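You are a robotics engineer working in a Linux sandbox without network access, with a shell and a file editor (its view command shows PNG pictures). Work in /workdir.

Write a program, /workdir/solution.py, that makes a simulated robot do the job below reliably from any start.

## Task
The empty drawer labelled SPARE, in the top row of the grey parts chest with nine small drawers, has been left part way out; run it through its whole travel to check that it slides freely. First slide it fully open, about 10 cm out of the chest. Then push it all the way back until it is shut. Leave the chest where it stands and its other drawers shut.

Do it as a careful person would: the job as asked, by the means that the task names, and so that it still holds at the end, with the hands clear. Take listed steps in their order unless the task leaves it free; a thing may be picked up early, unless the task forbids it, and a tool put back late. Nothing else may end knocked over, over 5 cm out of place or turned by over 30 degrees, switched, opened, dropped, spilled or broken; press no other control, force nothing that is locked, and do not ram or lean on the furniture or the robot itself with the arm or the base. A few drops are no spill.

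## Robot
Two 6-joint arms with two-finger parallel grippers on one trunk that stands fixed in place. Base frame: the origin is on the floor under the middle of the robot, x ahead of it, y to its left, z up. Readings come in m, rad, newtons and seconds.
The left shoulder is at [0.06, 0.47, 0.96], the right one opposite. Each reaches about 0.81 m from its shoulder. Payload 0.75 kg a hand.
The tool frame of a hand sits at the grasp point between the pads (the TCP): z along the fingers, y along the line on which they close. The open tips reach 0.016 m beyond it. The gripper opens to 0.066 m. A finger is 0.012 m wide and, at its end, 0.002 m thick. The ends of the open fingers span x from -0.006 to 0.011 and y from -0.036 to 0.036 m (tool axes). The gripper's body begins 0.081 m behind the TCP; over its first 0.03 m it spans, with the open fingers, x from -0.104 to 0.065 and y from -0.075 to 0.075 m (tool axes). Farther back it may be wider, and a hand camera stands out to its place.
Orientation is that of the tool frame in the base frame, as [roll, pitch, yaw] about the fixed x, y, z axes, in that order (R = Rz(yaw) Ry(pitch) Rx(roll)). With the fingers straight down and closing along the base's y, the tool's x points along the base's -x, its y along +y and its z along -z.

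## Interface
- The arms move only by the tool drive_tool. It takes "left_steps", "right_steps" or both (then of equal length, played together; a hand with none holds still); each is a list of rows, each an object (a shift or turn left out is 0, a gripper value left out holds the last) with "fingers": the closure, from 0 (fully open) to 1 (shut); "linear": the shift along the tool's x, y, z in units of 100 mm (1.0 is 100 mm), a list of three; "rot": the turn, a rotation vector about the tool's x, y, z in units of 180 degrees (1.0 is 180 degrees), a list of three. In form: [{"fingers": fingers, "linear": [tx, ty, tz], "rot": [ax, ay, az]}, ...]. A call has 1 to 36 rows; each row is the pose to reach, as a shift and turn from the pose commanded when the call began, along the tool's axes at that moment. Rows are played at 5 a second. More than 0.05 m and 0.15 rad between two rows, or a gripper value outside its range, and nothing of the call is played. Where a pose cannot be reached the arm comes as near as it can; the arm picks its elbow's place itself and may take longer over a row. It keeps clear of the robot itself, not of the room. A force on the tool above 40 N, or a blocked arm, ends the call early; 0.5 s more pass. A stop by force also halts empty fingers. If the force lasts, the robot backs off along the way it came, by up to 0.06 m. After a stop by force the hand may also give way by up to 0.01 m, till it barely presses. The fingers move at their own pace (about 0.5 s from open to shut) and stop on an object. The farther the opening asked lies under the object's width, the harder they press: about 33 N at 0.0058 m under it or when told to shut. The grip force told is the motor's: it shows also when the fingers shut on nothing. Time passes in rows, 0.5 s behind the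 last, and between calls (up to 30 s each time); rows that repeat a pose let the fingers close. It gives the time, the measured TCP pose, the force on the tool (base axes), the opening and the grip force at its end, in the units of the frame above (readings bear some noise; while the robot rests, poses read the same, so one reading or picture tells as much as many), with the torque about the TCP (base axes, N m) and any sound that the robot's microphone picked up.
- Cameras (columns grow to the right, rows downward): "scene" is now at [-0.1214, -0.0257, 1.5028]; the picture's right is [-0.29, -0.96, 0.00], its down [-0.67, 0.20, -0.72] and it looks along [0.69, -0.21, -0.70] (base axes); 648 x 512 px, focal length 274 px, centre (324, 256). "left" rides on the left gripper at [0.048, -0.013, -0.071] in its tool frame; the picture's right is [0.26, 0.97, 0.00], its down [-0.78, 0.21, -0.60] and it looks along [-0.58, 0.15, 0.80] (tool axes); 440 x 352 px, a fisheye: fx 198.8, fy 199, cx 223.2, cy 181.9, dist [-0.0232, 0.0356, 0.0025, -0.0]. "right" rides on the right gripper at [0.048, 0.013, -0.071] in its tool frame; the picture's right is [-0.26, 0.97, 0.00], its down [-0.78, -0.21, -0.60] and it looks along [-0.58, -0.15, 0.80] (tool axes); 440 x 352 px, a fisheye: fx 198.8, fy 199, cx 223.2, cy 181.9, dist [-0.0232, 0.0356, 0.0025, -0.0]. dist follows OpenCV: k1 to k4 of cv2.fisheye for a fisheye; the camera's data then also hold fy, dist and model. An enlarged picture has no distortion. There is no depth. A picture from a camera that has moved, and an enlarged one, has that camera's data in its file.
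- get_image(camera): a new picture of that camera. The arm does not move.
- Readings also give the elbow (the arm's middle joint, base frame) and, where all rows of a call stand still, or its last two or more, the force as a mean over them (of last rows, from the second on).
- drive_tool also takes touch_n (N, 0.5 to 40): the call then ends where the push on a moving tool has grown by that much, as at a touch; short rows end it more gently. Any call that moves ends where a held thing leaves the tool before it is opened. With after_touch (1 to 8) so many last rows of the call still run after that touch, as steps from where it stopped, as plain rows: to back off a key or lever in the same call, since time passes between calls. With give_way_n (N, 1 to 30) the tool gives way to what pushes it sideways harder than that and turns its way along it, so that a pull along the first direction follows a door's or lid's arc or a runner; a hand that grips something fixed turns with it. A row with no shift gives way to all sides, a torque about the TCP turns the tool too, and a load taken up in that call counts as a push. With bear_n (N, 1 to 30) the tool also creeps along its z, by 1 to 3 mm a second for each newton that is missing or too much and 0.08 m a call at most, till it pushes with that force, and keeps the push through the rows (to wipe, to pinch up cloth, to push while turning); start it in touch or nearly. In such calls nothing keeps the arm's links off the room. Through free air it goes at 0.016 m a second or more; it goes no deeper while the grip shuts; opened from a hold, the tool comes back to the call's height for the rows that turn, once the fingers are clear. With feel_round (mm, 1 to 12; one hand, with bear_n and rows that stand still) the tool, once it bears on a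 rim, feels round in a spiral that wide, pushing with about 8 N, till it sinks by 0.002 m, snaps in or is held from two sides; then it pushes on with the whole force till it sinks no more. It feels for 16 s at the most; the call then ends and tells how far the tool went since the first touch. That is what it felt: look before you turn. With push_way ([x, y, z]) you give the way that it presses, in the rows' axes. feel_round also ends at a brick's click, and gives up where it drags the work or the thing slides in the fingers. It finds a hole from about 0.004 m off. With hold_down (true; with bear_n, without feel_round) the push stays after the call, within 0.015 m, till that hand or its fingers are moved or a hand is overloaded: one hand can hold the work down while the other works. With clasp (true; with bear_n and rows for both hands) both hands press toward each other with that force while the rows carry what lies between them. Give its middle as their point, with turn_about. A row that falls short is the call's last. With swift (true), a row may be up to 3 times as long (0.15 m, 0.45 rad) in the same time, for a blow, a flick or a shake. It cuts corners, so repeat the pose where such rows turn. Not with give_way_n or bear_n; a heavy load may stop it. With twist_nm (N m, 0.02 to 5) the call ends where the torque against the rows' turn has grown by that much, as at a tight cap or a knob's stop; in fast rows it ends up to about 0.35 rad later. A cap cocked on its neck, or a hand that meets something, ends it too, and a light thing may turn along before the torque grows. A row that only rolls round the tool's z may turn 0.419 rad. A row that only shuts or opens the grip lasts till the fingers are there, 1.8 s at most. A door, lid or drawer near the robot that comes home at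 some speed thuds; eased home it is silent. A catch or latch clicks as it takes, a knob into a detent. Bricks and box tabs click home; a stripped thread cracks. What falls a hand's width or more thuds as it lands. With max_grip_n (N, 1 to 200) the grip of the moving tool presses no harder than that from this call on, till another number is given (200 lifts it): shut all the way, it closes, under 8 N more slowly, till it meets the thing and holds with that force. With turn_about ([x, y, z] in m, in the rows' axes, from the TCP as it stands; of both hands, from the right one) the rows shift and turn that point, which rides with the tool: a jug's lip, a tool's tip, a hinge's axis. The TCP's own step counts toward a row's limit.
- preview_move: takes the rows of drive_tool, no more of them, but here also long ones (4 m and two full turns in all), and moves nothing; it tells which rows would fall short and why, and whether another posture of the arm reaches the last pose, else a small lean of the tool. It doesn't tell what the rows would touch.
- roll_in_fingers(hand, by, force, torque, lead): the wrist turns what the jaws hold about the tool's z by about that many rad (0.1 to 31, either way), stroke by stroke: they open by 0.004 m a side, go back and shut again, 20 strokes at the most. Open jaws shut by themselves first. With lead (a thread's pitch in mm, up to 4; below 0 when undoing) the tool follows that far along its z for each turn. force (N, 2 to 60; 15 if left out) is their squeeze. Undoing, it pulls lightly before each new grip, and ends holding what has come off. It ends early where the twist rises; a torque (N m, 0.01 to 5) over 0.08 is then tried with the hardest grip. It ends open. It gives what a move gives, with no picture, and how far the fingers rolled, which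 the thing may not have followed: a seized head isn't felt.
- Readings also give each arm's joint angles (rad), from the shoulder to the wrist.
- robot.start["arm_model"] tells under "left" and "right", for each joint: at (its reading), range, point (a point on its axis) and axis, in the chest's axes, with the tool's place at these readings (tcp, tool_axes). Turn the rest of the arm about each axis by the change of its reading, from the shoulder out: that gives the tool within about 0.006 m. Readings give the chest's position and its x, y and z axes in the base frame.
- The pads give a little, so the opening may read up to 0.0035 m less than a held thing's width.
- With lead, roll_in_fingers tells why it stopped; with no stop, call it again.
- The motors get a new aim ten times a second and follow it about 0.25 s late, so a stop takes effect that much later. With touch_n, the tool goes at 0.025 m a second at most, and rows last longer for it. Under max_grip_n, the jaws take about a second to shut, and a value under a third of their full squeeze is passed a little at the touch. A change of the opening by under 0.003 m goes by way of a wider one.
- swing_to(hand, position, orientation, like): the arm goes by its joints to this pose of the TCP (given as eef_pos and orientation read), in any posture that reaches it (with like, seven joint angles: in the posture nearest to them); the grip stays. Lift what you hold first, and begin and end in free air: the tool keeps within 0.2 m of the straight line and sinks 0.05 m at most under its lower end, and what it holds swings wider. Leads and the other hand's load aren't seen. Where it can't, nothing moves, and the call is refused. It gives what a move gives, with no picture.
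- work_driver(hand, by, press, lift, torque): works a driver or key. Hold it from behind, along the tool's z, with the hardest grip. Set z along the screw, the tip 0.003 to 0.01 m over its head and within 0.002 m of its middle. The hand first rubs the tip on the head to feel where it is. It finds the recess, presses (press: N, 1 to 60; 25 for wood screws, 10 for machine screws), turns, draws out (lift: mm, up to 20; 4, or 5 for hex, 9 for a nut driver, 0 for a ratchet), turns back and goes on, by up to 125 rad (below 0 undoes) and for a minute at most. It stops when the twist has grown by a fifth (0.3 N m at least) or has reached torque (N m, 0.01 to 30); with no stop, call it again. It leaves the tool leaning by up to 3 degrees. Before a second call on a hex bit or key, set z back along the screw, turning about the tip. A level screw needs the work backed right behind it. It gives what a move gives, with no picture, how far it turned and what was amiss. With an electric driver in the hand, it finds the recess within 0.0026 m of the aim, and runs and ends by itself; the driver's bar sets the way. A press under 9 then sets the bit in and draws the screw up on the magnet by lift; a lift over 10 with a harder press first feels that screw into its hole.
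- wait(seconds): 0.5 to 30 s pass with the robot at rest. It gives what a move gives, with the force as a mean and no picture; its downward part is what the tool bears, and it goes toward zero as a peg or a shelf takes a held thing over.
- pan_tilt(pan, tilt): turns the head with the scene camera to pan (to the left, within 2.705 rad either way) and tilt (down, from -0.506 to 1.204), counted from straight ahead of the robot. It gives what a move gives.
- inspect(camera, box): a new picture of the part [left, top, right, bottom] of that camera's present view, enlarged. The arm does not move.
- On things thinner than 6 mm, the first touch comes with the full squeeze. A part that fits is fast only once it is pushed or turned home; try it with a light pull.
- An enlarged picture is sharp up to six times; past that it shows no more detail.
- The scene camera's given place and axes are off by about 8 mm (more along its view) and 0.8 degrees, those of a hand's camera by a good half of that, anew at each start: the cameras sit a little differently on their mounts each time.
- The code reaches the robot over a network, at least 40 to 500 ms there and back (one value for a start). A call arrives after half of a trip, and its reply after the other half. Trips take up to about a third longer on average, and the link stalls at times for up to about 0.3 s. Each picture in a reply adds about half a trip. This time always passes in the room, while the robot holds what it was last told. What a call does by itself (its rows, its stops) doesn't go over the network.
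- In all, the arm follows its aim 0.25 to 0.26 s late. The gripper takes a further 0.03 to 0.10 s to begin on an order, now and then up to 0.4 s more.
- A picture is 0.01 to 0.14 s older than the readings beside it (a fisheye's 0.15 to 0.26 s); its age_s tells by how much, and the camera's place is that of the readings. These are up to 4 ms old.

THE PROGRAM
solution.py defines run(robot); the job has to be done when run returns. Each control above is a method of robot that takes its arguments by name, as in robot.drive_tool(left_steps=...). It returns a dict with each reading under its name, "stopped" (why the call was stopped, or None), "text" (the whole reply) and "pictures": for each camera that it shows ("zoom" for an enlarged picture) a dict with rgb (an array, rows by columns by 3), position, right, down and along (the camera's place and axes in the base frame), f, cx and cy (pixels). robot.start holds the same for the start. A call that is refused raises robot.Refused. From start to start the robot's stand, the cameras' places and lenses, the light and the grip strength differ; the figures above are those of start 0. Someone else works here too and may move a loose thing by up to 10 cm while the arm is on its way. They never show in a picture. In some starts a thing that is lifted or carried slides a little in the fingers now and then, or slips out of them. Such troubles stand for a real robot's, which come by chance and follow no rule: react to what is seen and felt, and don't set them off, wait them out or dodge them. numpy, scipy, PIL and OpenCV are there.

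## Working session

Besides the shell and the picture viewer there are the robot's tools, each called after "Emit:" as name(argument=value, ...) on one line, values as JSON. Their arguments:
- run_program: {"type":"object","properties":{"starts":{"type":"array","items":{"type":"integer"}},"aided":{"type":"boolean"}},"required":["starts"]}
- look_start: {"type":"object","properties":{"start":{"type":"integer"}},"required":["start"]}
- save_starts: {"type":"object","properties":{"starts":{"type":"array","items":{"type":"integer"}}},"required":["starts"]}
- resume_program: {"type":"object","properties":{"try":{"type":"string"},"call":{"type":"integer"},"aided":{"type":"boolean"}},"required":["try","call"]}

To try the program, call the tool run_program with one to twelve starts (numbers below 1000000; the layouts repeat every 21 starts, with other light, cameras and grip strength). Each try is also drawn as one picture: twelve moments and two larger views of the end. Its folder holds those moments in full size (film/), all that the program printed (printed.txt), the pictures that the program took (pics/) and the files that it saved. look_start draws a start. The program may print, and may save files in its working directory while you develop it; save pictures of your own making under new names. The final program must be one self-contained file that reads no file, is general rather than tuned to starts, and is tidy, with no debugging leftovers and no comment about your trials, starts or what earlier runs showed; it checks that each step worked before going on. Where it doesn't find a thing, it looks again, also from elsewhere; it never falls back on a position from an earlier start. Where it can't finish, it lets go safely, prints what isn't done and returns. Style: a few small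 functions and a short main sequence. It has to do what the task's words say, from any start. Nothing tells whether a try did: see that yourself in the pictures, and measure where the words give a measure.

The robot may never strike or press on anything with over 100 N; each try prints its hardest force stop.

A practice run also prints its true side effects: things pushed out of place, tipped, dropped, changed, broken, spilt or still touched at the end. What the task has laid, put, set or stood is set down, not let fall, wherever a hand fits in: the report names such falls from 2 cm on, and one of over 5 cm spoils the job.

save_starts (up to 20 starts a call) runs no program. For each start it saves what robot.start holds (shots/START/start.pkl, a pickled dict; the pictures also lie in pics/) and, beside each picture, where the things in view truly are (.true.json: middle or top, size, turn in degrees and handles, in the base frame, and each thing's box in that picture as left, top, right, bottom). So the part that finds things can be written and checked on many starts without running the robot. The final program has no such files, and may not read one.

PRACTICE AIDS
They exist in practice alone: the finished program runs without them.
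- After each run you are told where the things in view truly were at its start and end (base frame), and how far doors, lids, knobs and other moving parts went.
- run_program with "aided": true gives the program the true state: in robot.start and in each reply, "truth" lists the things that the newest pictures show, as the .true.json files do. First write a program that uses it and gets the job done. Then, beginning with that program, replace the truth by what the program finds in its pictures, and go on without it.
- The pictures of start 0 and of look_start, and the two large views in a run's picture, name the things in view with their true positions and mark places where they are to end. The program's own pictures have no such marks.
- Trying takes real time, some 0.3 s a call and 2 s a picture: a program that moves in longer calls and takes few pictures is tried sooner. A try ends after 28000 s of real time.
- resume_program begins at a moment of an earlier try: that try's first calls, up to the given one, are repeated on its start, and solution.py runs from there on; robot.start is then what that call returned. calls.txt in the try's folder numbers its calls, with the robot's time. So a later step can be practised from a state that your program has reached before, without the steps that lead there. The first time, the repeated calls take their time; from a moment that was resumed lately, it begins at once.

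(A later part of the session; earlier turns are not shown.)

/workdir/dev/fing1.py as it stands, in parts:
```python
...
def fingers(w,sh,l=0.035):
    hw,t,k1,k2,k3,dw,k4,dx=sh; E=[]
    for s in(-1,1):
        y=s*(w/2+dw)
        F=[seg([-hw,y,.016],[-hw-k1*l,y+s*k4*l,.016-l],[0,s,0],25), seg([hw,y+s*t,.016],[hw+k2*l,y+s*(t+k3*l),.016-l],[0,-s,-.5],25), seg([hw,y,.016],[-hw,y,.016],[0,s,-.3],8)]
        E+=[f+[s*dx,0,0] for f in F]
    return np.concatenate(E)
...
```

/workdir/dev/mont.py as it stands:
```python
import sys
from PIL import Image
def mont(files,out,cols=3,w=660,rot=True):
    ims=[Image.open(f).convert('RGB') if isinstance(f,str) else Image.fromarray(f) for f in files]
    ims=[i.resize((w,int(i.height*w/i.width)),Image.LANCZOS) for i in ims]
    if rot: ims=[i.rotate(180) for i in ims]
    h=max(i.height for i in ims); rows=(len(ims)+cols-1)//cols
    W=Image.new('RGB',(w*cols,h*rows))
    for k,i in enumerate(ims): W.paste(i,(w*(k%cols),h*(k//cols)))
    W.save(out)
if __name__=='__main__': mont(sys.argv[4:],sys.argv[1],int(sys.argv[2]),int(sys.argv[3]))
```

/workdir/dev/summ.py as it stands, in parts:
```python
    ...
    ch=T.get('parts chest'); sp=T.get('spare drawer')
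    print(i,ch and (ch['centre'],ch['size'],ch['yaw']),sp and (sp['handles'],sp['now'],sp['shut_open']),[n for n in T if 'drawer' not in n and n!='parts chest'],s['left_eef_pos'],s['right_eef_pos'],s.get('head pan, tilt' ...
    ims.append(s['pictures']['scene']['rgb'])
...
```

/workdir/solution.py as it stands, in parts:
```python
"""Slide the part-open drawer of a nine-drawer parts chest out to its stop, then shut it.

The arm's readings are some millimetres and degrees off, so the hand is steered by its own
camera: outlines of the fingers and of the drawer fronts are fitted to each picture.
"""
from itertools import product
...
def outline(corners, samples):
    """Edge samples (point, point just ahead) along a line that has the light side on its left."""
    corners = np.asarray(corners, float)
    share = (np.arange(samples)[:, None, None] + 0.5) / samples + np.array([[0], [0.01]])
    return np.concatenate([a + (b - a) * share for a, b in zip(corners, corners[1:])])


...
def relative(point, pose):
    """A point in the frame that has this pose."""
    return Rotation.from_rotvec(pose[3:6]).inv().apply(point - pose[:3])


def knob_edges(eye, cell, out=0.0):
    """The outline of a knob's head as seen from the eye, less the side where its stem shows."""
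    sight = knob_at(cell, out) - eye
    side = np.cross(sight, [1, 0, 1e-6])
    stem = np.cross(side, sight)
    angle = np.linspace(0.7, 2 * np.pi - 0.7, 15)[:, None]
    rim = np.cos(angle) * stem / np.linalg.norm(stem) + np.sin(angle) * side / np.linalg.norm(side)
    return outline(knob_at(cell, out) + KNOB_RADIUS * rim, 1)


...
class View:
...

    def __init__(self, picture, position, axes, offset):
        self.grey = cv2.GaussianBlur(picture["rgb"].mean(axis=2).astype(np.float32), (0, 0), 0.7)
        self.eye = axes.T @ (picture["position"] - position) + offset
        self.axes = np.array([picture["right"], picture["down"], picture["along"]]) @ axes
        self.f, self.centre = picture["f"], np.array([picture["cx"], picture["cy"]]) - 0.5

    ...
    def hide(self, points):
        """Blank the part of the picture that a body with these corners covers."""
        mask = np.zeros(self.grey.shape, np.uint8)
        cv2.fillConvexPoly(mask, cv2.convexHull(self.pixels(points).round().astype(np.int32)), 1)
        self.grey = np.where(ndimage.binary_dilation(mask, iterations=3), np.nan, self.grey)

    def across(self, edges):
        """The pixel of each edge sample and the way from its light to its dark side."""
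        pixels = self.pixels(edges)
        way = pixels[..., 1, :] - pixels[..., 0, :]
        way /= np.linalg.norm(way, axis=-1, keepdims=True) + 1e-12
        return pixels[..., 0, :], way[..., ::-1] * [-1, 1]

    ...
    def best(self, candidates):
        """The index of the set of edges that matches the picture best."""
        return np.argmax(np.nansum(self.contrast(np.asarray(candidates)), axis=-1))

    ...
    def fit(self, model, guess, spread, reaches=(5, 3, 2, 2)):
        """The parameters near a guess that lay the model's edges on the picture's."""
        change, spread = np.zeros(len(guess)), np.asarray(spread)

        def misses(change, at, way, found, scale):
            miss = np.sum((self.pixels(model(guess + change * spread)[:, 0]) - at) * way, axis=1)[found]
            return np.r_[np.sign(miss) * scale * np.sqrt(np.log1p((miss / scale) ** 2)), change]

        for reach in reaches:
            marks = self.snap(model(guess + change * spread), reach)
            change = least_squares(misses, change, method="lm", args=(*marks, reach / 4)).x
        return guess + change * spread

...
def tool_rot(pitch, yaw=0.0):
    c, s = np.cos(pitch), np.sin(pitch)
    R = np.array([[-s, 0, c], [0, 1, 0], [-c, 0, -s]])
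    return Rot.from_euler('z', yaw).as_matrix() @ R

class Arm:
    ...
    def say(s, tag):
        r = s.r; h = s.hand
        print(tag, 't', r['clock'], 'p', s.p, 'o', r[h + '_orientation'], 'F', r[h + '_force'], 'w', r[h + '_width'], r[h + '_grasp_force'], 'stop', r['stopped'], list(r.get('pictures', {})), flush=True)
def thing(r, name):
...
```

Emit:
run_program(starts=[0], aided=true)

```text
start 0: the program ran to its end; ended at 89 s after 69 calls; force stops 0; side effects: none; picture: runs/006_start0/film.png
truly, at the start (base frame, m): spare drawer middle [0.54, -0.005, 0.913], slid to 0.035 (shut 0.0, open 0.105); diodes drawer middle [0.575, -0.005, 0.857], slid to 0.0 (shut 0.0, open 0.105); cells drawer middle [0.575, 0.09, 0.913], slid to 0.0 (shut 0.0, open 0.105); capacitors drawer middle [0.575, 0.185, 0.913], slid to 0.0 (shut 0.0, open 0.105); sleeves drawer middle [0.575, -0.005, 0.801], slid to -0.0 (shut 0.0, open 0.105); resistors drawer middle [0.575, 0.09, 0.857], slid to 0.0 (shut 0.0, open 0.105); parts chest middle [0.58, 0.09, 0.866], turned -90.0 degrees; fuses drawer middle [0.575, 0.185, 0.857], slid to 0.0 (shut 0.0, open 0.105); nuts drawer middle [0.575, 0.09, 0.801], slid to 0.0 (shut 0.0, open 0.105); screws drawer middle [0.575, 0.185, 0.801], slid to 0.0 (shut 0.0, open 0.105)
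truly, at the end (base frame, m): spare drawer middle [0.581, -0.009, 0.913], slid to -0.0 (shut 0.0, open 0.105); diodes drawer middle [0.581, -0.009, 0.857], slid to 0.0 (shut 0.0, open 0.105); cells drawer middle [0.579, 0.086, 0.913], slid to 0.0001 (shut 0.0, open 0.105); resistors drawer middle [0.579, 0.086, 0.857], slid to 0.0 (shut 0.0, open 0.105); sleeves drawer middle [0.581, -0.009, 0.801], slid to 0.0 (shut 0.0, open 0.105); parts chest middle [0.584, 0.086, 0.866], turned -89.0 degrees; nuts drawer middle [0.579, 0.086, 0.801], slid to 0.0 (shut 0.0, open 0.105); capacitors drawer middle [0.577, 0.181, 0.913], slid to 0.0001 (shut 0.0, open 0.105); fuses drawer middle [0.577, 0.181, 0.857], slid to 0.0001 (shut 0.0, open 0.105); screws drawer middle [0.577, 0.181, 0.801], slid to 0.0 (shut 0.0, open 0.105); right bench drawer middle [0.581, 0.125, 0.666], slid to 0.0 (shut 0.0, open 0.3); paint brush middle [0.78, -0.145, 0.787], turned -2.0 degrees
truly, parts that move: spare drawer slides from 0 (shut) to 105 (open) mm: 35 at the start, -0 to 105 on the way, -0 at the end; diodes drawer slides from 0 (shut) to 105 (open) mm: 0 at the start, 0 to 0 on the way, 0 at the end; cells drawer slides from 0 (shut) to 105 (open) mm: 0 at the start, 0 to 0.1 on the way, 0.1 at the end; capacitors drawer slides from 0 (shut) to 105 (open) mm: 0 at the start, 0 to 0.1 on the way, 0.1 at the end; sleeves drawer slides from 0 (shut) to 105 (open) mm: -0 at the start, -0 to -0 on the way, 0 at the end; resistors drawer slides from 0 (shut) to 105 (open) mm: 0 at the start, 0 to 0 on the way, 0 at the end; fuses drawer slides from 0 (shut) to 105 (open) mm: 0 at the start, 0 to 0.1 on the way, 0.1 at the end; nuts drawer slides from 0 (shut) to 105 (open) mm: 0 at the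 start, 0 to 0 on the way, 0 at the end
.579, 0.09, 0.866], -91.0, 0) 
pull q [-105.4   -0.7   -4.6] p [379.6  -4.3 927.1] rpy [ 0.6 -3.4 -1.6] F [12.2, -15.1, 0.5] w 0.0133 9.6 0.105 ([0.576, 0.089, 0.866], -92.0, 0) 
push q [-104.9   -0.6   -4.5] p [379.6  -4.4 926.9] rpy [ 0.6 -3.4 -1.8] F [-2.7, 10.3, 2.9] w 0.0133 9.6 0.1047 ([0.576, 0.089, 0.866], -92.0, 0) 
push q [-99.3  -1.   -5. ] p [385.6  -4.6 926.7] rpy [ 0.7 -3.3 -1.7] F [-7.3, 18.2, -0.5] w 0.0133 9.8 0.0986 ([0.576, 0.089, 0.866], -92.0, 0) 
push q [-89.1  -0.8  -5.1] p [395.6  -4.9 926.3] rpy [ 0.8 -3.3 -1.7] F [-8.2, 21.0, 0.2] w 0.0133 9.9 0.0887 ([0.576, 0.089, 0.866], -92.0, 0) 
push q [-79.6  -0.7  -5. ] p [404.7  -5.3 926.5] rpy [ 0.8 -3.3 -1.8] F [-8.8, 20.4, 0.7] w 0.0133 10.5 0.0798 ([0.576, 0.089, 0.866], -92.0, 0) 
push q [-69.7  -0.7  -5. ] p [414.7  -5.5 926.2] rpy [ 0.9 -3.2 -1.7] F [-9.2, 21.6, 0.3] w 0.0133 10.3 0.0693 ([0.576, 0.089, 0.866], -92.0, 0) 
push q [-59.8  -0.6  -4.7] p [424.5  -5.7 926.3] rpy [ 0.9 -3.2 -1.6] F [-9.7, 21.2, 0.6] w 0.0133 9.7 0.0597 ([0.576, 0.089, 0.866], -92.0, 0) 
push q [-49.6  -0.7  -4.3] p [434.7  -6.2 926.1] rpy [ 1.  -3.3 -1.5] F [-10.8, 21.1, -0.4] w 0.0133 9.4 0.0491 ([0.576, 0.089, 0.866], -92.0, 0) 
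push q [-40.1  -0.6  -4.8] p [444.6  -6.4 925.8] rpy [ 1.  -3.1 -1.5] F [-10.7, 21.1, -0.5] w 0.0133 10.4 0.0392 ([0.576, 0.089, 0.866], -92.0, 0) 
push q [-29.8  -0.4  -4.8] p [454.6  -6.8 925.7] rpy [ 1.1 -3.1 -1.4] F [-11.0, 21.7, 0.1] w 0.0133 9.8 0.0291 ([0.576, 0.089, 0.866], -92.0, 0) 
push q [-19.   -0.4  -4.8] p [465.4  -6.9 925.3] rpy [ 1.2 -3.  -1.5] F [-11.6, 22.2, 0.4] w 0.0133 9.6 0.0181 ([0.576, 0.089, 0.866], -92.0, 0) 
push q [-9.6 -0.6 -4.8] p [474.5  -7.3 925.3] rpy [ 1.2 -2.9 -1.6] F [-12.9, 22.6, 0.7] w 0.0133 10.2 0.0089 ([0.576, 0.089, 0.866], -92.0, 0) 
push q [-0.5  0.1 -4.8] p [483.6  -7.7 924.9] rpy [ 1.3 -3.1 -1.2] F [-12.6, 23.2, 0.2] w 0.0133 9.9 -0.0 ([0.576, 0.089, 0.866], -92.0, 0) 
push q [-0.2 -0.5 -4.6] p [489.3 -12.4 924.6] rpy [ 1.3 -3.   0.4] F [-17.1, 23.1, -0.3] w 0.0133 10.1 -0.0 ([0.579, 0.086, 0.866], -91.0, 0) 
push q [-0.3 -0.  -4.3] p [495.8 -15.1 924.5] rpy [ 1.3 -3.   2.1] F [-17.2, 20.8, -1.0] w 0.0133 10.2 -0.0 ([0.583, 0.085, 0.866], -89.0, 0) 
open q [ 3.1  0.  -2.6] p [499.4 -14.1 926.5] rpy [ 1.3 -3.1  2.1] F [-15.1, 21.0, -1.0] w 0.0657 0.1 -0.0 ([0.584, 0.086, 0.866], -89.0, 0) 
back q [-39.5   5.8 -20.9] p [457.1  -9.8 908.8] rpy [ 1.  -3.5  1.7] F [11.7, -21.3, -5.3] w 0.0661 0.1 -0.0 ([0.584, 0.086, 0.866], -89.0, 0)
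```

```bash
cd /workdir; head -19 runs/006_start0/printed.txt; python3 - <<'E'
import pickle,sys
sys.path.insert(0,'dev')
from mont import mont
L=pickle.load(open(f'runs/006_start0/log.pkl','rb'))
mont([L[i][0]['rgb'] for i in (0,3,7,8,16,25,31,32)],'dev/a.png',4,440)
E
```

```text
out 0.03511949400430815
mid q [-112.9    9.8   16.7] p [379.    0.  948.5] rpy [ 0.5 -3.4  0.6] F [-6.7, 16.6, 0.9] w 0.0661 0.1 0.035 ([0.58, 0.09, 0.866], -90.0, 0) 
near q [-63.7   1.1   3.3] p [427.1  -8.7 933.8] rpy [ 0.8 -3.6  0.8] F [-8.6, 18.4, 1.4] w 0.0661 0.0 0.035 ([0.58, 0.09, 0.866], -90.0, 0) 
near q [-49.7   0.8   0.9] p [441.   -9.  931.2] rpy [ 0.9 -3.6  0.8] F [-9.4, 19.2, 2.0] w 0.0661 0.1 0.035 ([0.58, 0.09, 0.866], -90.0, 0) 
at q [-35.8  -1.2   1. ] p [455.6 -10.4 931.5] rpy [ 0.9 -3.2  0.8] F [-10.8, 19.6, 0.9] w 0.0661 0.0 0.035 ([0.58, 0.09, 0.866], -90.0, 0) 
at q [-34.1  -1.5   0.5] p [457.2 -10.6 931.1] rpy [ 0.9 -3.2  0.8] F [-5.5, 8.4, 3.2] w 0.0661 0.2 0.035 ([0.58, 0.09, 0.866], -90.0, 0) 
at q [-33.8  -0.8  -0.2] p [457.5 -10.1 930. ] rpy [ 0.9 -3.2  0.7] F [2.8, -7.7, 4.2] w 0.0661 0.0 0.035 ([0.58, 0.09, 0.866], -90.0, 0) 
at q [-33.4   0.6  -3. ] p [456.9  -8.6 927.3] rpy [ 0.9 -3.5  0.7] F [3.4, -9.3, 2.7] w 0.0661 0.1 0.035 ([0.58, 0.09, 0.866], -90.0, 0) 
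grip q [-35.6  -0.8  -4.4] p [455.6  -9.1 925.8] rpy [ 0.9 -3.1  0.5] F [0.4, -6.4, 2.5] w 0.0133 10.2 0.0356 ([0.58, 0.09, 0.866], -90.0, 0) 
pull q [-41.8  -0.2  -4.3] p [449.3  -8.9 926.1] rpy [ 0.9 -3.3  0.6] F [10.0, -18.1, 2.0] w 0.0133 10.2 0.0416 ([0.58, 0.09, 0.866], -90.0, 0) 
pull q [-51.2  -0.6  -4.5] p [440.   -9.2 926.2] rpy [ 0.9 -3.3  0.6] F [9.4, -18.5, 1.9] w 0.0133 9.6 0.0513 ([0.58, 0.09, 0.866], -90.0, 0) 
pull q [-61.2  -0.4  -4.6] p [429.5  -9.2 926. ] rpy [ 0.8 -3.6  0.5] F [9.8, -18.1, 2.0] w 0.0133 9.8 0.0618 ([0.58, 0.09, 0.866], -90.0, 0) 
pull q [-71.   -0.3  -4.2] p [419.9  -9.2 926.4] rpy [ 0.8 -3.4  0.6] F [8.1, -18.4, 1.8] w 0.0133 9.8 0.0715 ([0.58, 0.09, 0.866], -90.0, 0) 
pull q [-81.6  -0.8  -4.5] p [409.6  -9.3 926.5] rpy [ 0.7 -3.3  0.4] F [8.6, -18.1, 1.8] w 0.0133 9.4 0.0821 ([0.58, 0.09, 0.866], -90.0, 0) 
pull q [-91.6  -0.7  -4.8] p [399.7  -9.3 926.7] rpy [ 0.6 -3.3  0.3] F [7.0, -18.3, 1.2] w 0.0133 10.2 0.092 ([0.58, 0.09, 0.866], -90.0, 0) 
pull q [-99.9  -0.7  -4.7] p [390.6  -9.3 926.9] rpy [ 0.6 -3.4  0.2] F [7.8, -16.9, 1.6] w 0.0133 9.9 0.1013 ([0.58, 0.09, 0.866], -90.0, 0) 
pull q [-104.7   -0.9   -4.7] p [384.5  -7.5 927.1] rpy [ 0.6 -3.4 -0.4] F [11.9, -19.3, 1.0] w 0.0133 9.9 0.105 ([0.579, 0.09, 0.866], -91.0, 0) 
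pull q [-105.4   -0.7   -4.6] p [379.6  -4.3 927.1] rpy [ 0.6 -3.4 -1.6] F [12.2, -15.1, 0.5] w 0.0133 9.6 0.105 ([0.576, 0.089, 0.866], -92.0, 0) 
push q [-104.9   -0.6   -4.5] p [379.6  -4.4 926.9] rpy [ 0.6 -3.4 -1.8] F [-2.7, 10.3, 2.9] w 0.0133 9.6 0.1047 ([0.576, 0.089, 0.866], -92.0, 0) 
```

View /workdir/dev/a.png

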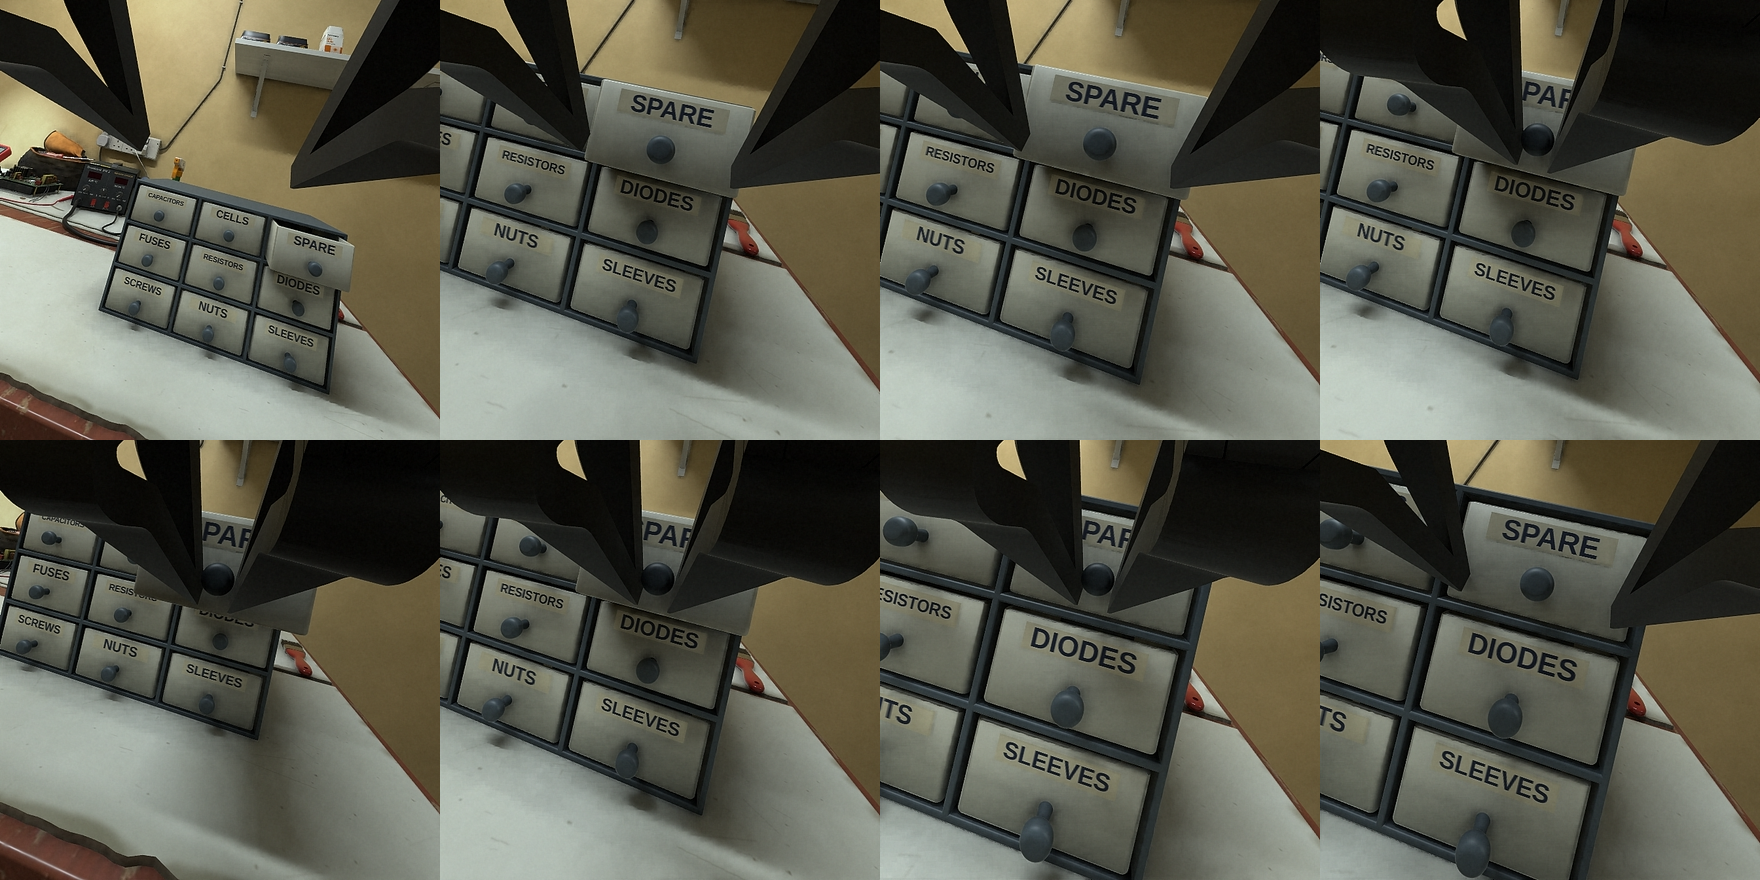

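```bash
cd /workdir; cat > dev/sol.py <<'E'
"""Slide the part-open drawer of a nine-drawer parts chest out to its stop, then shut it.

The arm's readings are some millimetres and degrees off, so the hand is steered by its own
camera: the outlines of the fingers and of the drawer fronts are fitted to its pictures.
"""
from itertools import product

import cv2
import numpy as np
from scipy import ndimage
from scipy.optimize import least_squares
from scipy.spatial.transform import Rotation

# The chest's shape (m). Its frame: origin at the foot of the middle knob, x into the chest,
# y to the left, z up. A cell is (column, row), each -1, 0 or 1.
CELLS = list(product((-1, 0, 1), repeat=2))
COLUMN, ROW = 0.095, 0.056
HALF_WIDTH, TOP, BOTTOM = 0.0424, 0.0312, -0.0164
FRONT = np.array([[0, HALF_WIDTH, TOP], [0, HALF_WIDTH, BOTTOM], [0, -HALF_WIDTH, BOTTOM], [0, -HALF_WIDTH, TOP]])
KNOB_RADIUS, KNOB_LENGTH = 0.0071, 0.0117
TRAVEL, SHUT = 0.10, 0.003

PINCH = np.array([0.0025, 0.0, 0.0095])  # where the knob's head sits between the pads (tool frame)
PITCH = np.radians(20)                   # how far the fingers point down
REACH = 0.57                             # from shoulder to wrist, with the elbow still well bent
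ZOOM_BOX = [95, 20, 350, 240]            # the fingertips and what lies ahead of and below them
GRAIN = 0.004                            # size of a pixel in the search for the chest's front
IN, OUT = 1, -1
# Places of the left hand (x, y, z, yaw); those of the right hand are mirrored.
PARK = (0.25, 0.35, 1.12)
LOOKOUTS = [(0.27, 0.10, 1.01, 0.0), (0.25, 0.03, 1.04, 0.0), (0.25, 0.18, 1.03, 0.2),
            (0.24, 0.0, 1.02, -0.3), (0.20, 0.12, 1.08, 0.0)]


class Setback(Exception):
    """A step didn't work out."""


# ---------------------------------------------------------------- shapes

def grid(*axes):
    return np.array(list(product(*axes)), float)


def placed(points, pose):
    """The points turned and shifted by a pose (shift, rotation vector)."""
    return points @ Rotation.from_rotvec(pose[3:]).as_matrix().T + pose[:3]


def relative(point, pose):
    """A point in the frame that has this pose."""
    return Rotation.from_rotvec(pose[3:]).inv().apply(point - pose[:3])


def outline(corners, samples):
    """Edge samples (point, point just ahead) along a line that has the light side on its left."""
    share = (np.arange(samples)[:, None, None] + 0.5) / samples + np.array([[0], [0.01]])
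    return np.concatenate([a + (b - a) * share for a, b in zip(corners, corners[1:])])


def front_at(cell, out=0.0):
    return np.array([-out, cell[0] * COLUMN, cell[1] * ROW])


def knob_at(cell, out=0.0):
    return front_at(cell, out + KNOB_LENGTH)


def knob_edges(eye, cell, out=0.0):
    """The outline of a knob's head as seen from the eye, less the side where its stem shows."""
    sight = knob_at(cell, out) - eye
    side = np.cross(sight, [1, 0, 1e-6])
    stem = np.cross(side, sight)
    angle = np.linspace(0.7, 2 * np.pi - 0.7, 15)[:, None]
    rim = np.cos(angle) * stem / np.linalg.norm(stem) + np.sin(angle) * side / np.linalg.norm(side)
    return outline(knob_at(cell, out) + KNOB_RADIUS * rim, 1)


def drawer_edges(eye, cell, out=0.0):
    front = outline(FRONT[[0, 1, 2, 3, 0]] + front_at(cell, out), 7)
    return np.concatenate([front, knob_edges(eye, cell, out)])


def chest_edges(eye, cells):
    return np.concatenate([drawer_edges(eye, cell) for cell in cells])


def finger_corners(side, width, length):
    """The outline of a finger's end as the hand's camera sees it (tool frame)."""
    tip = np.array([[-0.002, 0, 0.016], [0.008, 0, 0.016], [0.008, 0.0026, 0.016]])
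    inner = tip[0] + length * np.array([-0.38, 0.11, -1])
    outer = tip[2] + length * np.array([0.19, 0.47, -1])
    return ((np.array([inner, *tip, outer]) + [0, width / 2, 0]) * [1, side, 1])[::side]


def pointing(yaw=0.0):
    """The tool's turn with the fingers ahead and a little down, closing sideways."""
    return Rotation.from_euler("xyz", [np.pi, np.pi / 2 - PITCH, np.pi + yaw])


# ---------------------------------------------------------------- seeing

class View:
    """An undistorted picture from a hand's camera. Its points are given in the tool frame."""

    def __init__(self, picture, position, turn):
        self.grey = cv2.GaussianBlur(picture["rgb"].mean(axis=2).astype(np.float32), (0, 0), 0.7)
        self.eye = turn.inv().apply(picture["position"] - position)
        self.axes = turn.inv().apply([picture["right"], picture["down"], picture["along"]])
        self.f, self.centre = picture["f"], np.array([picture["cx"], picture["cy"]]) - 0.5

    def pixels(self, points):
        seen = (points - self.eye) @ self.axes.T
        return self.f * seen[..., :2] / np.maximum(seen[..., 2:], 0.005) + self.centre

    def sample(self, pixels):
        return ndimage.map_coordinates(self.grey, [pixels[..., 1], pixels[..., 0]], order=1, cval=np.nan)

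    def hide(self, corners):
        """Blank the part of the picture that a body with these corners covers."""
        mask = np.zeros(self.grey.shape, np.uint8)
        cv2.fillConvexPoly(mask, cv2.convexHull(self.pixels(corners).round().astype(np.int32)), 1)
        self.grey[ndimage.binary_dilation(mask, iterations=3)] = np.nan

    def across(self, edges):
        """The pixel of each edge sample and the way from its light to its dark side."""
        pixels = self.pixels(edges)
        way = pixels[..., 1, :] - pixels[..., 0, :]
        way /= np.linalg.norm(way, axis=-1, keepdims=True) + 1e-12
        return pixels[..., 0, :], way[..., ::-1] * [-1, 1]

    def contrast(self, edges, span=2.0):
        """How much darker the picture gets across each edge sample (NaN where it isn't seen)."""
        at, way = self.across(edges)
        light, dark = self.sample(at - span * way), self.sample(at + span * way)
        return np.clip((light - dark) / (light + 20), -0.2, 0.35)

    def best(self, candidates):
        """The index of the set of edges that matches the picture best."""
        return np.argmax(np.nansum(self.contrast(np.asarray(candidates)), axis=-1))

    def snap(self, edges, reach):
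        """The picture's edge near each sample: its pixel, the way across, and whether there is one."""
        at, way = self.across(edges)
        steps = np.arange(-reach - 1.5, reach + 1.6, 0.5)
        profile = self.sample(at[:, None] + steps[:, None] * way[:, None])
        drop = np.nan_to_num(profile[:, :-4] - profile[:, 4:])
        steps, each = steps[3:-3], np.arange(len(at))
        peaks = (drop[:, 1:-1] >= drop[:, :-2]) & (drop[:, 1:-1] > drop[:, 2:])
        k = np.argmax(peaks * drop[:, 1:-1] * (1 - 0.5 * (steps / reach) ** 2), axis=1)
        before, peak, after = drop[each, k], drop[each, k + 1], drop[each, k + 2]
        shift = steps[k] + 0.25 * (before - after) / np.minimum(before - 2 * peak + after, -1e-6)
        found = peaks[each, k] & (peak > 0.07 * (profile[each, k + 1] + 20))
        return at + shift[:, None] * way, way, found

    def fit(self, model, guess, spread, reaches):
        """The parameters near a guess that lay the model's edges on the picture's."""
        def misses(change, at, way, found, scale):
            miss = np.sum((self.pixels(model(guess + change * spread)[:, 0]) - at) * way, axis=1)[found]
            return np.r_[np.sign(miss) * scale * np.sqrt(np.log1p((miss / scale) ** 2)), change]

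        change = np.zeros(len(guess))
        for reach in reaches:
            marks = self.snap(model(guess + change * spread), reach)
            change = least_squares(misses, change, method="lm", args=(*marks, reach / 4)).x
        return guess + change * spread

    def support(self, edges):
        """The share of the visible edge samples that lie on an edge of the picture, and their number."""
        at, _, found = self.snap(edges, 2)
        visible = ~np.isnan(self.contrast(edges, 3.5))
        close = np.linalg.norm(at - self.pixels(edges[:, 0]), axis=1) < 1.3
        return (found & close & visible).sum() / max(visible.sum(), 1), visible.sum()


def camera_offset(view, width):
    """How far the camera sits from its given place, judged by the outline of the open fingers."""
    edges = np.concatenate([outline([a, b], int(np.linalg.norm(b - a) / 0.0012))
                            for corners in (finger_corners(side, width, 0.035) for side in (-1, 1))
                            for a, b in zip(corners, corners[1:])])
    across = np.arange(-0.012, 0.0121, 0.001)
    shifts = grid(across, across, np.arange(-0.024, 0.025, 0.003)) @ view.axes
    guess = np.r_[shifts[view.best(edges[::2] + shifts[:, None, None])], 0, 0, 0]
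    pose = view.fit(lambda pose: placed(edges, pose), guess, 0.005, (5, 3, 2, 2))
    if view.support(placed(edges, pose))[0] < 0.6:
        raise Setback("the fingers don't show clearly")
    return PINCH - placed(PINCH, pose)


def fine_detail(image):
    return cv2.GaussianBlur(image, (0, 0), 0.8) - cv2.GaussianBlur(image, (0, 0), 3.0)


def front_pattern():
    """The chest's front as light drawers in a dark frame, and the place of its first pixel."""
    y, z = np.meshgrid(np.arange(-0.144, 0.145, GRAIN), np.arange(-0.08, 0.093, GRAIN))
    dy, dz = (y + COLUMN / 2) % COLUMN - COLUMN / 2, (z - BOTTOM) % ROW + BOTTOM
    light = (np.abs(dy) < HALF_WIDTH) & (dz < TOP) & (np.hypot(dy, dz) > KNOB_RADIUS)
    return fine_detail(light.astype(np.float32)), np.array([0, y[0, 0], z[0, 0]])


def match_front(view, turn, distance):
    """The best match of the front's pattern on a plane of this turn and distance: score and pose."""
    pattern, first = front_pattern()
    y, z = np.meshgrid(np.arange(-1.3 * distance, 1.3 * distance, GRAIN),
                       np.arange(-1.2 * distance, 0.6 * distance, GRAIN))
    plane = np.dstack([np.full_like(y, distance), y, z]) @ turn.as_matrix().T + view.eye
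    flat = cv2.remap(view.grey, view.pixels(plane).astype(np.float32), None, cv2.INTER_LINEAR,
                     borderMode=cv2.BORDER_REPLICATE)
    detail = np.clip(fine_detail(np.log(flat + 20)), -0.15, 0.15)
    _, score, _, (column, row) = cv2.minMaxLoc(cv2.matchTemplate(detail, pattern, cv2.TM_CCORR))
    return score, np.r_[plane[row, column] - turn.apply(first), turn.as_rotvec()]


def fit_chest(view, guess, cells, reaches):
    edges = chest_edges(relative(view.eye, guess), cells)
    return view.fit(lambda pose: placed(edges, pose), guess, np.repeat([0.02, 0.1], 3), reaches)


def chest_support(view, pose, cells):
    return view.support(placed(chest_edges(relative(view.eye, pose), cells), pose))


def find_chest(view, tool_turn):
    """The chest's pose in the tool frame, searched for in the whole picture."""
    turns = tool_turn.inv() * Rotation.from_euler("xyz", grid((-4, 0, 4), [0], range(-30, 31, 10)), degrees=True)
    matches = [match_front(view, turn, distance) for turn in turns for distance in np.geomspace(0.17, 0.6, 22)]
    poses = [fit_chest(view, guess, CELLS, (8, 6, 4, 3, 2, 2))
             for _, guess in sorted(matches, key=lambda match: -match[0])[:5]]
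    pose = max(poses, key=lambda pose: np.prod(chest_support(view, pose, CELLS)))
    supports = [chest_support(view, pose, [cell]) for cell in CELLS]
    if sum(share > 0.5 and count > 25 for share, count in supports) < 7:
        raise Setback("the chest isn't in view")
    return pose


def track_chest(view, guess, cell, out):
    """The chest's pose in the tool frame, near a guess, from the drawers other than the open one."""
    shut = [other for other in CELLS if other != cell]
    across = np.arange(-0.02, 0.021, 0.002)
    shifts = Rotation.from_rotvec(guess[3:]).apply(grid(np.arange(-0.016, 0.017, 0.004), across, across))
    edges = placed(chest_edges(relative(view.eye, guess), shut)[::3], guess)
    guess = guess + np.r_[shifts[view.best(edges + shifts[:, None, None])], 0, 0, 0]
    view.hide(placed(np.r_[FRONT + front_at(cell), FRONT + front_at(cell, out)], guess))
    pose = fit_chest(view, guess, shut, (5, 3, 2, 2))
    share, count = chest_support(view, pose, shut)
    if share < 0.65 or count < 50:
        raise Setback("the chest isn't where it was")
    return pose


def drawer_out(view, pose, cell):
    """How far a drawer stands out of the chest; NaN if its knob isn't seen."""
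    eye, outs = relative(view.eye, pose), np.arange(0, 1.15 * TRAVEL, 0.001)
    guess = outs[[view.best([placed(drawer_edges(eye, cell, out), pose) for out in outs])]]
    out = view.fit(lambda out: placed(knob_edges(eye, cell, out[0]), pose), guess, 0.01, (3, 2))[0]
    return out if view.support(placed(knob_edges(eye, cell, out), pose))[0] > 0.55 else np.nan


# ---------------------------------------------------------------- the hand and the drawer

class Hand:
    """One arm: its latest readings, the pose last commanded (its aim) and its camera."""

    def __init__(self, robot, name):
        self.robot, self.name, self.side = robot, name, 1 if name == "left" else -1
        self.shoulder = np.add(robot.start["chest position"], robot.start["arm_model"][name]["point"][1])
        self.read(robot.start)
        self.aim, self.aim_turn = self.position, self.turn
        self.offset = None  # of the camera on its mount
        self.lag = {}       # aim less position after a free move IN or OUT: the joints' sag and friction

    def read(self, reply):
        self.position = np.array(reply[f"{self.name}_eef_pos"])
        self.turn = Rotation.from_euler("xyz", reply[f"{self.name}_orientation"])
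        self.width = reply[f"{self.name}_width"]

    def drive(self, rows, **options):
        reply = self.robot.drive_tool(**{f"{self.name}_steps": rows}, **options)
        self.read(reply)
        if reply["stopped"]:
            self.aim, self.aim_turn = self.position, self.turn
            raise Setback(f"the arm was stopped ({reply['stopped']})")

    def move(self, aim, turn=None, step=0.012):
        """Go straight to a new aim, by at most this step a row, and come to rest."""
        turn = self.aim_turn if turn is None else turn
        shift, spin = self.aim_turn.inv().apply(aim - self.aim), (self.aim_turn.inv() * turn).as_rotvec()
        count = min(34, 1 + int(max(np.linalg.norm(shift) / step, np.linalg.norm(spin) / 0.1)))
        self.drive([{"linear": (10 * share * shift).tolist(), "rot": (share * spin / np.pi).tolist()}
                    for share in np.minimum(np.arange(1, count + 2) / count, 1)])
        self.aim, self.aim_turn = np.array(aim), turn

    def grip(self, closure):
        self.drive([{"fingers": closure}] * 3, max_grip_n=15)

    def park(self):
        self.move(np.multiply(PARK, [1, self.side, 1]), step=0.025)

    def view(self):
        picture = self.robot.inspect(camera=self.name, box=ZOOM_BOX)["pictures"]["zoom"]
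        view = View(picture, self.position, self.turn)
        if self.offset is None:
            self.offset = camera_offset(view, self.width)
        view.eye += self.offset
        return view


class Drawer:
    """A drawer as a hand sees it: how far it is out, and where the pinch point is in the chest's frame."""

    def __init__(self, hand, pose, cell, out):
        self.hand, self.cell, self.out = hand, cell, out
        self.note(pose)

    def note(self, pose):
        self.pinch = relative(PINCH, pose)
        self.seen_from = self.hand.position + self.hand.turn.apply(PINCH)
        self.turn = self.hand.turn * Rotation.from_rotvec(pose[3:])
        self.level = Rotation.from_euler("z", self.turn.as_euler("xyz")[2])  # the chest stands upright

    def miss(self, gap=0.0):
        """The way from the pinch point to the place this far before the knob (chest's axes)."""
        return knob_at(self.cell, self.out + gap) - self.pinch

    def look(self, held=False):
        """Take a picture and find the chest again. A held drawer has come along with the hand."""
        hand, before = self.hand, self.pinch
        moved = self.level.inv().apply(hand.position + hand.turn.apply(PINCH) - self.seen_from)
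        turn = hand.turn.inv() * self.turn
        view = hand.view()
        for side in (-1, 1):
            view.hide(finger_corners(side, hand.width, 0.07))
        whole = view.grey.copy()
        guess = np.r_[PINCH - turn.apply(before + moved), turn.as_rotvec()]
        pose = track_chest(view, guess, self.cell, self.out - held * moved[0])
        self.note(pose)
        view.grey = whole
        if held:
            self.out -= self.pinch[0] - before[0]
        elif not abs(drawer_out(view, pose, self.cell) - self.out) < 0.012:
            raise Setback("the drawer isn't where it was")


# ---------------------------------------------------------------- the steps

def survey(hand, cell=None):
    """Find the chest and, in its top row, the drawer that stands out (or that of the given cell)."""
    for x, y, z, yaw in LOOKOUTS:
        hand.move(np.array([x, hand.side * y, z]), pointing(hand.side * yaw), step=0.025)
        try:
            view = hand.view()
            pose = find_chest(view, hand.turn)
        except Setback as setback:
            print(f"Looking from elsewhere: {setback}.")
            continue
        for top in [cell] if cell else [(column, 1) for column in (-1, 0, 1)]:
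            out = drawer_out(view, pose, top)
            if out > (-0.01 if cell else 0.01):
                return Drawer(hand, pose, top, out)
    raise Setback("the drawer wasn't found")


def stretch(hand, drawer):
    """How far this hand's wrist would be from its shoulder with the drawer shut."""
    wrist = drawer.miss(-drawer.out) - pointing().apply([0, 0, 0.21])
    return np.linalg.norm(drawer.seen_from + drawer.level.apply(wrist) - hand.shoulder)


def steer(drawer, gap, square=False):
    """Bring the open hand onto the drawer's line, this far before the knob, and look."""
    hand, miss = drawer.hand, drawer.miss(gap)
    way = IN if miss[0] > 0 else OUT
    turn = drawer.turn * pointing() * hand.turn.inv() * hand.aim_turn if square else None
    hand.move(hand.position + drawer.level.apply(miss) + hand.lag.get(way, hand.aim - hand.position), turn)
    hand.lag[way] = hand.aim - hand.position
    drawer.look()


def take_knob(drawer):
    """Line up with the knob and grip it. A dry run out and in gives the arm's lag for both ways."""
    hand = drawer.hand
    hand.lag = {}
    steer(drawer, 0.11, square=True)
    for gap in (0.06, 0.02):
        steer(drawer, gap, square=gap > 0.05)
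    for _ in range(3):
        for gap in (0.05, 0.07, 0.035, 0.015, 0.0):
            steer(drawer, gap)
        if np.all(np.abs(drawer.miss()) < [0.0025, 0.002, 0.003]):
            break
    else:
        raise Setback("the fingers didn't line up with the knob")
    hand.grip(1.0)
    check_hold(drawer)


def check_hold(drawer):
    if not 1.2 * KNOB_RADIUS < drawer.hand.width < 2.5 * KNOB_RADIUS:
        raise Setback("the knob isn't in the fingers")
    drawer.look(held=True)


def slide(drawer, way):
    """Slide the held drawer IN or OUT until it stops following the hand, so that the chest stays put."""
    hand, end = drawer.hand, 0.0 if way == IN else TRAVEL
    slack = 0.0
    for count in range(40):
        before, axis = drawer.out, drawer.level.apply([way, 0, 0])
        step = np.clip(way * (before - end) - 0.005, 0.002, 0.015)
        aim = hand.position + hand.lag[way]  # no sideways load, wherever the runners have led the hand
        if count:
            aim += axis * (axis @ (hand.aim - aim))
        hand.move(aim + step * axis, step=0.006)
        check_hold(drawer)
        short = step - way * (before - drawer.out)
        slack = max(0.0, slack + short) if step < 0.005 or (count and short > step / 2) else 0.0
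        if way * (drawer.out - end) < SHUT / 2 and slack > 0.0025:
            hand.move(hand.aim - slack * axis)
            return
        if slack > 0.008:
            break
    raise Setback(f"the drawer sticks {drawer.out * 1000:.0f} mm out")


def let_go(drawer):
    """Open the fingers and back straight away from the drawer."""
    hand = drawer.hand
    hand.grip(0.0)
    back = drawer.level.apply([-0.05, 0, 0.01])
    hand.move(hand.position + back + hand.lag.get(OUT, hand.aim - hand.position))


def run(robot):
    hand, other = Hand(robot, "left"), Hand(robot, "right")
    cell, opened = None, False
    for attempt in range(7):
        try:
            other.park()
            drawer = survey(hand, cell)
            cell = drawer.cell
            if opened and drawer.out < SHUT:
                print("Done: the drawer was slid fully open and is shut again.")
                return
            if stretch(hand, drawer) > max(REACH, stretch(other, drawer) + 0.02):
                hand, other = other, hand
                continue
            try:
                take_knob(drawer)
                if not opened:
                    slide(drawer, OUT)
                    opened = True
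                    print(f"The drawer is at its stop, {drawer.out * 1000:.0f} mm out.")
                slide(drawer, IN)
            finally:
                let_go(drawer)
        except (Setback, robot.Refused) as setback:
            print(f"Setback: {setback}.")
    print("Not done: the drawer " + ("isn't seen to be shut." if opened else "wasn't slid fully open and shut."))
E
cat > dev/dbg.py <<'E'


# ---- development log
import pickle as _pk
_LOG = []; _S = {}
def _thing(name):
    t = _S.get('truth')
    if isinstance(t, dict): t = t['things']
    for x in t or []:
        if x['name'] == name: return x
_read = Hand.read
def _rd(self, reply):
    _read(self, reply); self.force = reply[self.name + '_force']; self.clock = reply['clock']
Hand.read = _rd
_look = Drawer.look
def _lk(self, held=False):
    try: _look(self, held)
    finally:
        h = self.hand; sp, ch = _thing('spare drawer'), _thing('parts chest'); f = lambda v: ' '.join('%6.1f' % x for x in v)
        _S['lines'].append('%5.1f %s out %5.1f miss %s | p %s | lag %s | F %s | w %.1f | %s %s' % (h.clock, 'H' if held else '-', self.out * 1e3, f(self.miss() * 1e3), f(h.position * 1e3), f((h.aim - h.position) * 1e3), f(h.force), h.width * 1e3, sp and round(sp['now'] * 1e3, 1), ch and (ch['centre'], ch['yaw'], ch['tilt'])))
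Drawer.look = _lk
_run = run
def run(robot):
    _S['lines'] = []
    insp = robot.inspect
    class P:
        def __getattr__(s, k): return getattr(robot, k)
        def inspect(s, **kw):
            r = insp(**kw); _S['truth'] = r.get('truth'); _LOG.append([r['pictures']['zoom'], r.get('truth')]); return r
    view = Hand.view
    def vw(self):
        n = len(_LOG)
        try: return view(self)
        finally:
            if len(_LOG) > n: _LOG[-1] += [self.position, self.turn, self.width, self.offset]
    Hand.view = vw
    try: _run(P())
    finally:
        open('trace.txt', 'w').write('\n'.join(_S['lines']) + '\n'); _pk.dump(_LOG, open('log.pkl', 'wb'))
E
cat dev/sol.py dev/dbg.py > solution.py; python3 -c "
import sys; sys.path.insert(0,'dev')
import sol,base,numpy as np
print(np.abs(sol.pointing(.2).as_matrix()-base.tool_rot(sol.PITCH,.2)).max())"
```

```text
2.220446049250313e-16
```

Emit:
run_program(starts=[5], aided=true)

```text
start 5: the program ran to its end; ended at 96 s after 74 calls; force stops 0; side effects: none; picture: runs/007_start5/film.png
truly, at the start (base frame, m): spare drawer middle [0.59, -0.005, 0.913], slid to 0.035 (shut 0.0, open 0.105); capacitors drawer middle [0.625, 0.185, 0.913], slid to 0.0 (shut 0.0, open 0.105); cells drawer middle [0.625, 0.09, 0.913], slid to 0.0 (shut 0.0, open 0.105); fuses drawer middle [0.625, 0.185, 0.857], slid to 0.0 (shut 0.0, open 0.105); resistors drawer middle [0.625, 0.09, 0.857], slid to 0.0 (shut 0.0, open 0.105); diodes drawer middle [0.625, -0.005, 0.857], slid to 0.0 (shut 0.0, open 0.105); parts chest middle [0.63, 0.09, 0.866], turned -90.0 degrees; screws drawer middle [0.625, 0.185, 0.801], slid to 0.0 (shut 0.0, open 0.105); sleeves drawer middle [0.625, -0.005,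 0.801], slid to -0.0 (shut 0.0, open 0.105); nuts drawer middle [0.625, 0.09, 0.801], slid to 0.0 (shut 0.0, open 0.105)
truly, at the end (base frame, m): spare drawer middle [0.626, -0.007, 0.913], slid to 0.0001 (shut 0.0, open 0.105); cells drawer middle [0.626, 0.089, 0.913], slid to 0.0 (shut 0.0, open 0.105); capacitors drawer middle [0.625, 0.184, 0.913], slid to 0.0 (shut 0.0, open 0.105); resistors drawer middle [0.626, 0.089, 0.857], slid to 0.0 (shut 0.0, open 0.105); fuses drawer middle [0.625, 0.184, 0.857], slid to 0.0 (shut 0.0, open 0.105); parts chest middle [0.63, 0.089, 0.866], turned -89.0 degrees; diodes drawer middle [0.626, -0.007, 0.857], slid to 0.0 (shut 0.0, open 0.105); nuts drawer middle [0.626, 0.089, 0.801], slid to 0.0 (shut 0.0, open 0.105); screws drawer middle [0.625, 0.184, 0.801], slid to 0.0 (shut 0.0, open 0.105); sleeves drawer middle [0.626, -0.007, 0.801], slid to 0.0 (shut 0.0, open 0.105)
truly, parts that move: spare drawer slides from 0 (shut) to 105 (open) mm: 35 at the start, -0 to 105 on the way, 0.1 at the end; capacitors drawer slides from 0 (shut) to 105 (open) mm: 0 at the start, 0 to 0 on the way, 0 at the end; cells drawer slides from 0 (shut) to 105 (open) mm: 0 at the start, 0 to 0 on the way, 0 at the end; fuses drawer slides from 0 (shut) to 105 (open) mm: 0 at the start, 0 to 0 on the way, 0 at the end; resistors drawer slides from 0 (shut) to 105 (open) mm: 0 at the start, 0 to 0 on the way, 0 at the end; diodes drawer slides from 0 (shut) to 105 (open) mm: 0 at the start, 0 to 0 on the way, 0 at the end; screws drawer slides from 0 (shut) to 105 (open) mm: 0 at the start, 0 to 0 on the way, 0 at the end; sleeves drawer slides from 0 (shut) to 105 (open) mm: -0 at the start, -0 to -0 on the way, 0 at the end
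The drawer is at its stop, 104 mm out.
Done: the drawer was slid fully open and is shut again.
```

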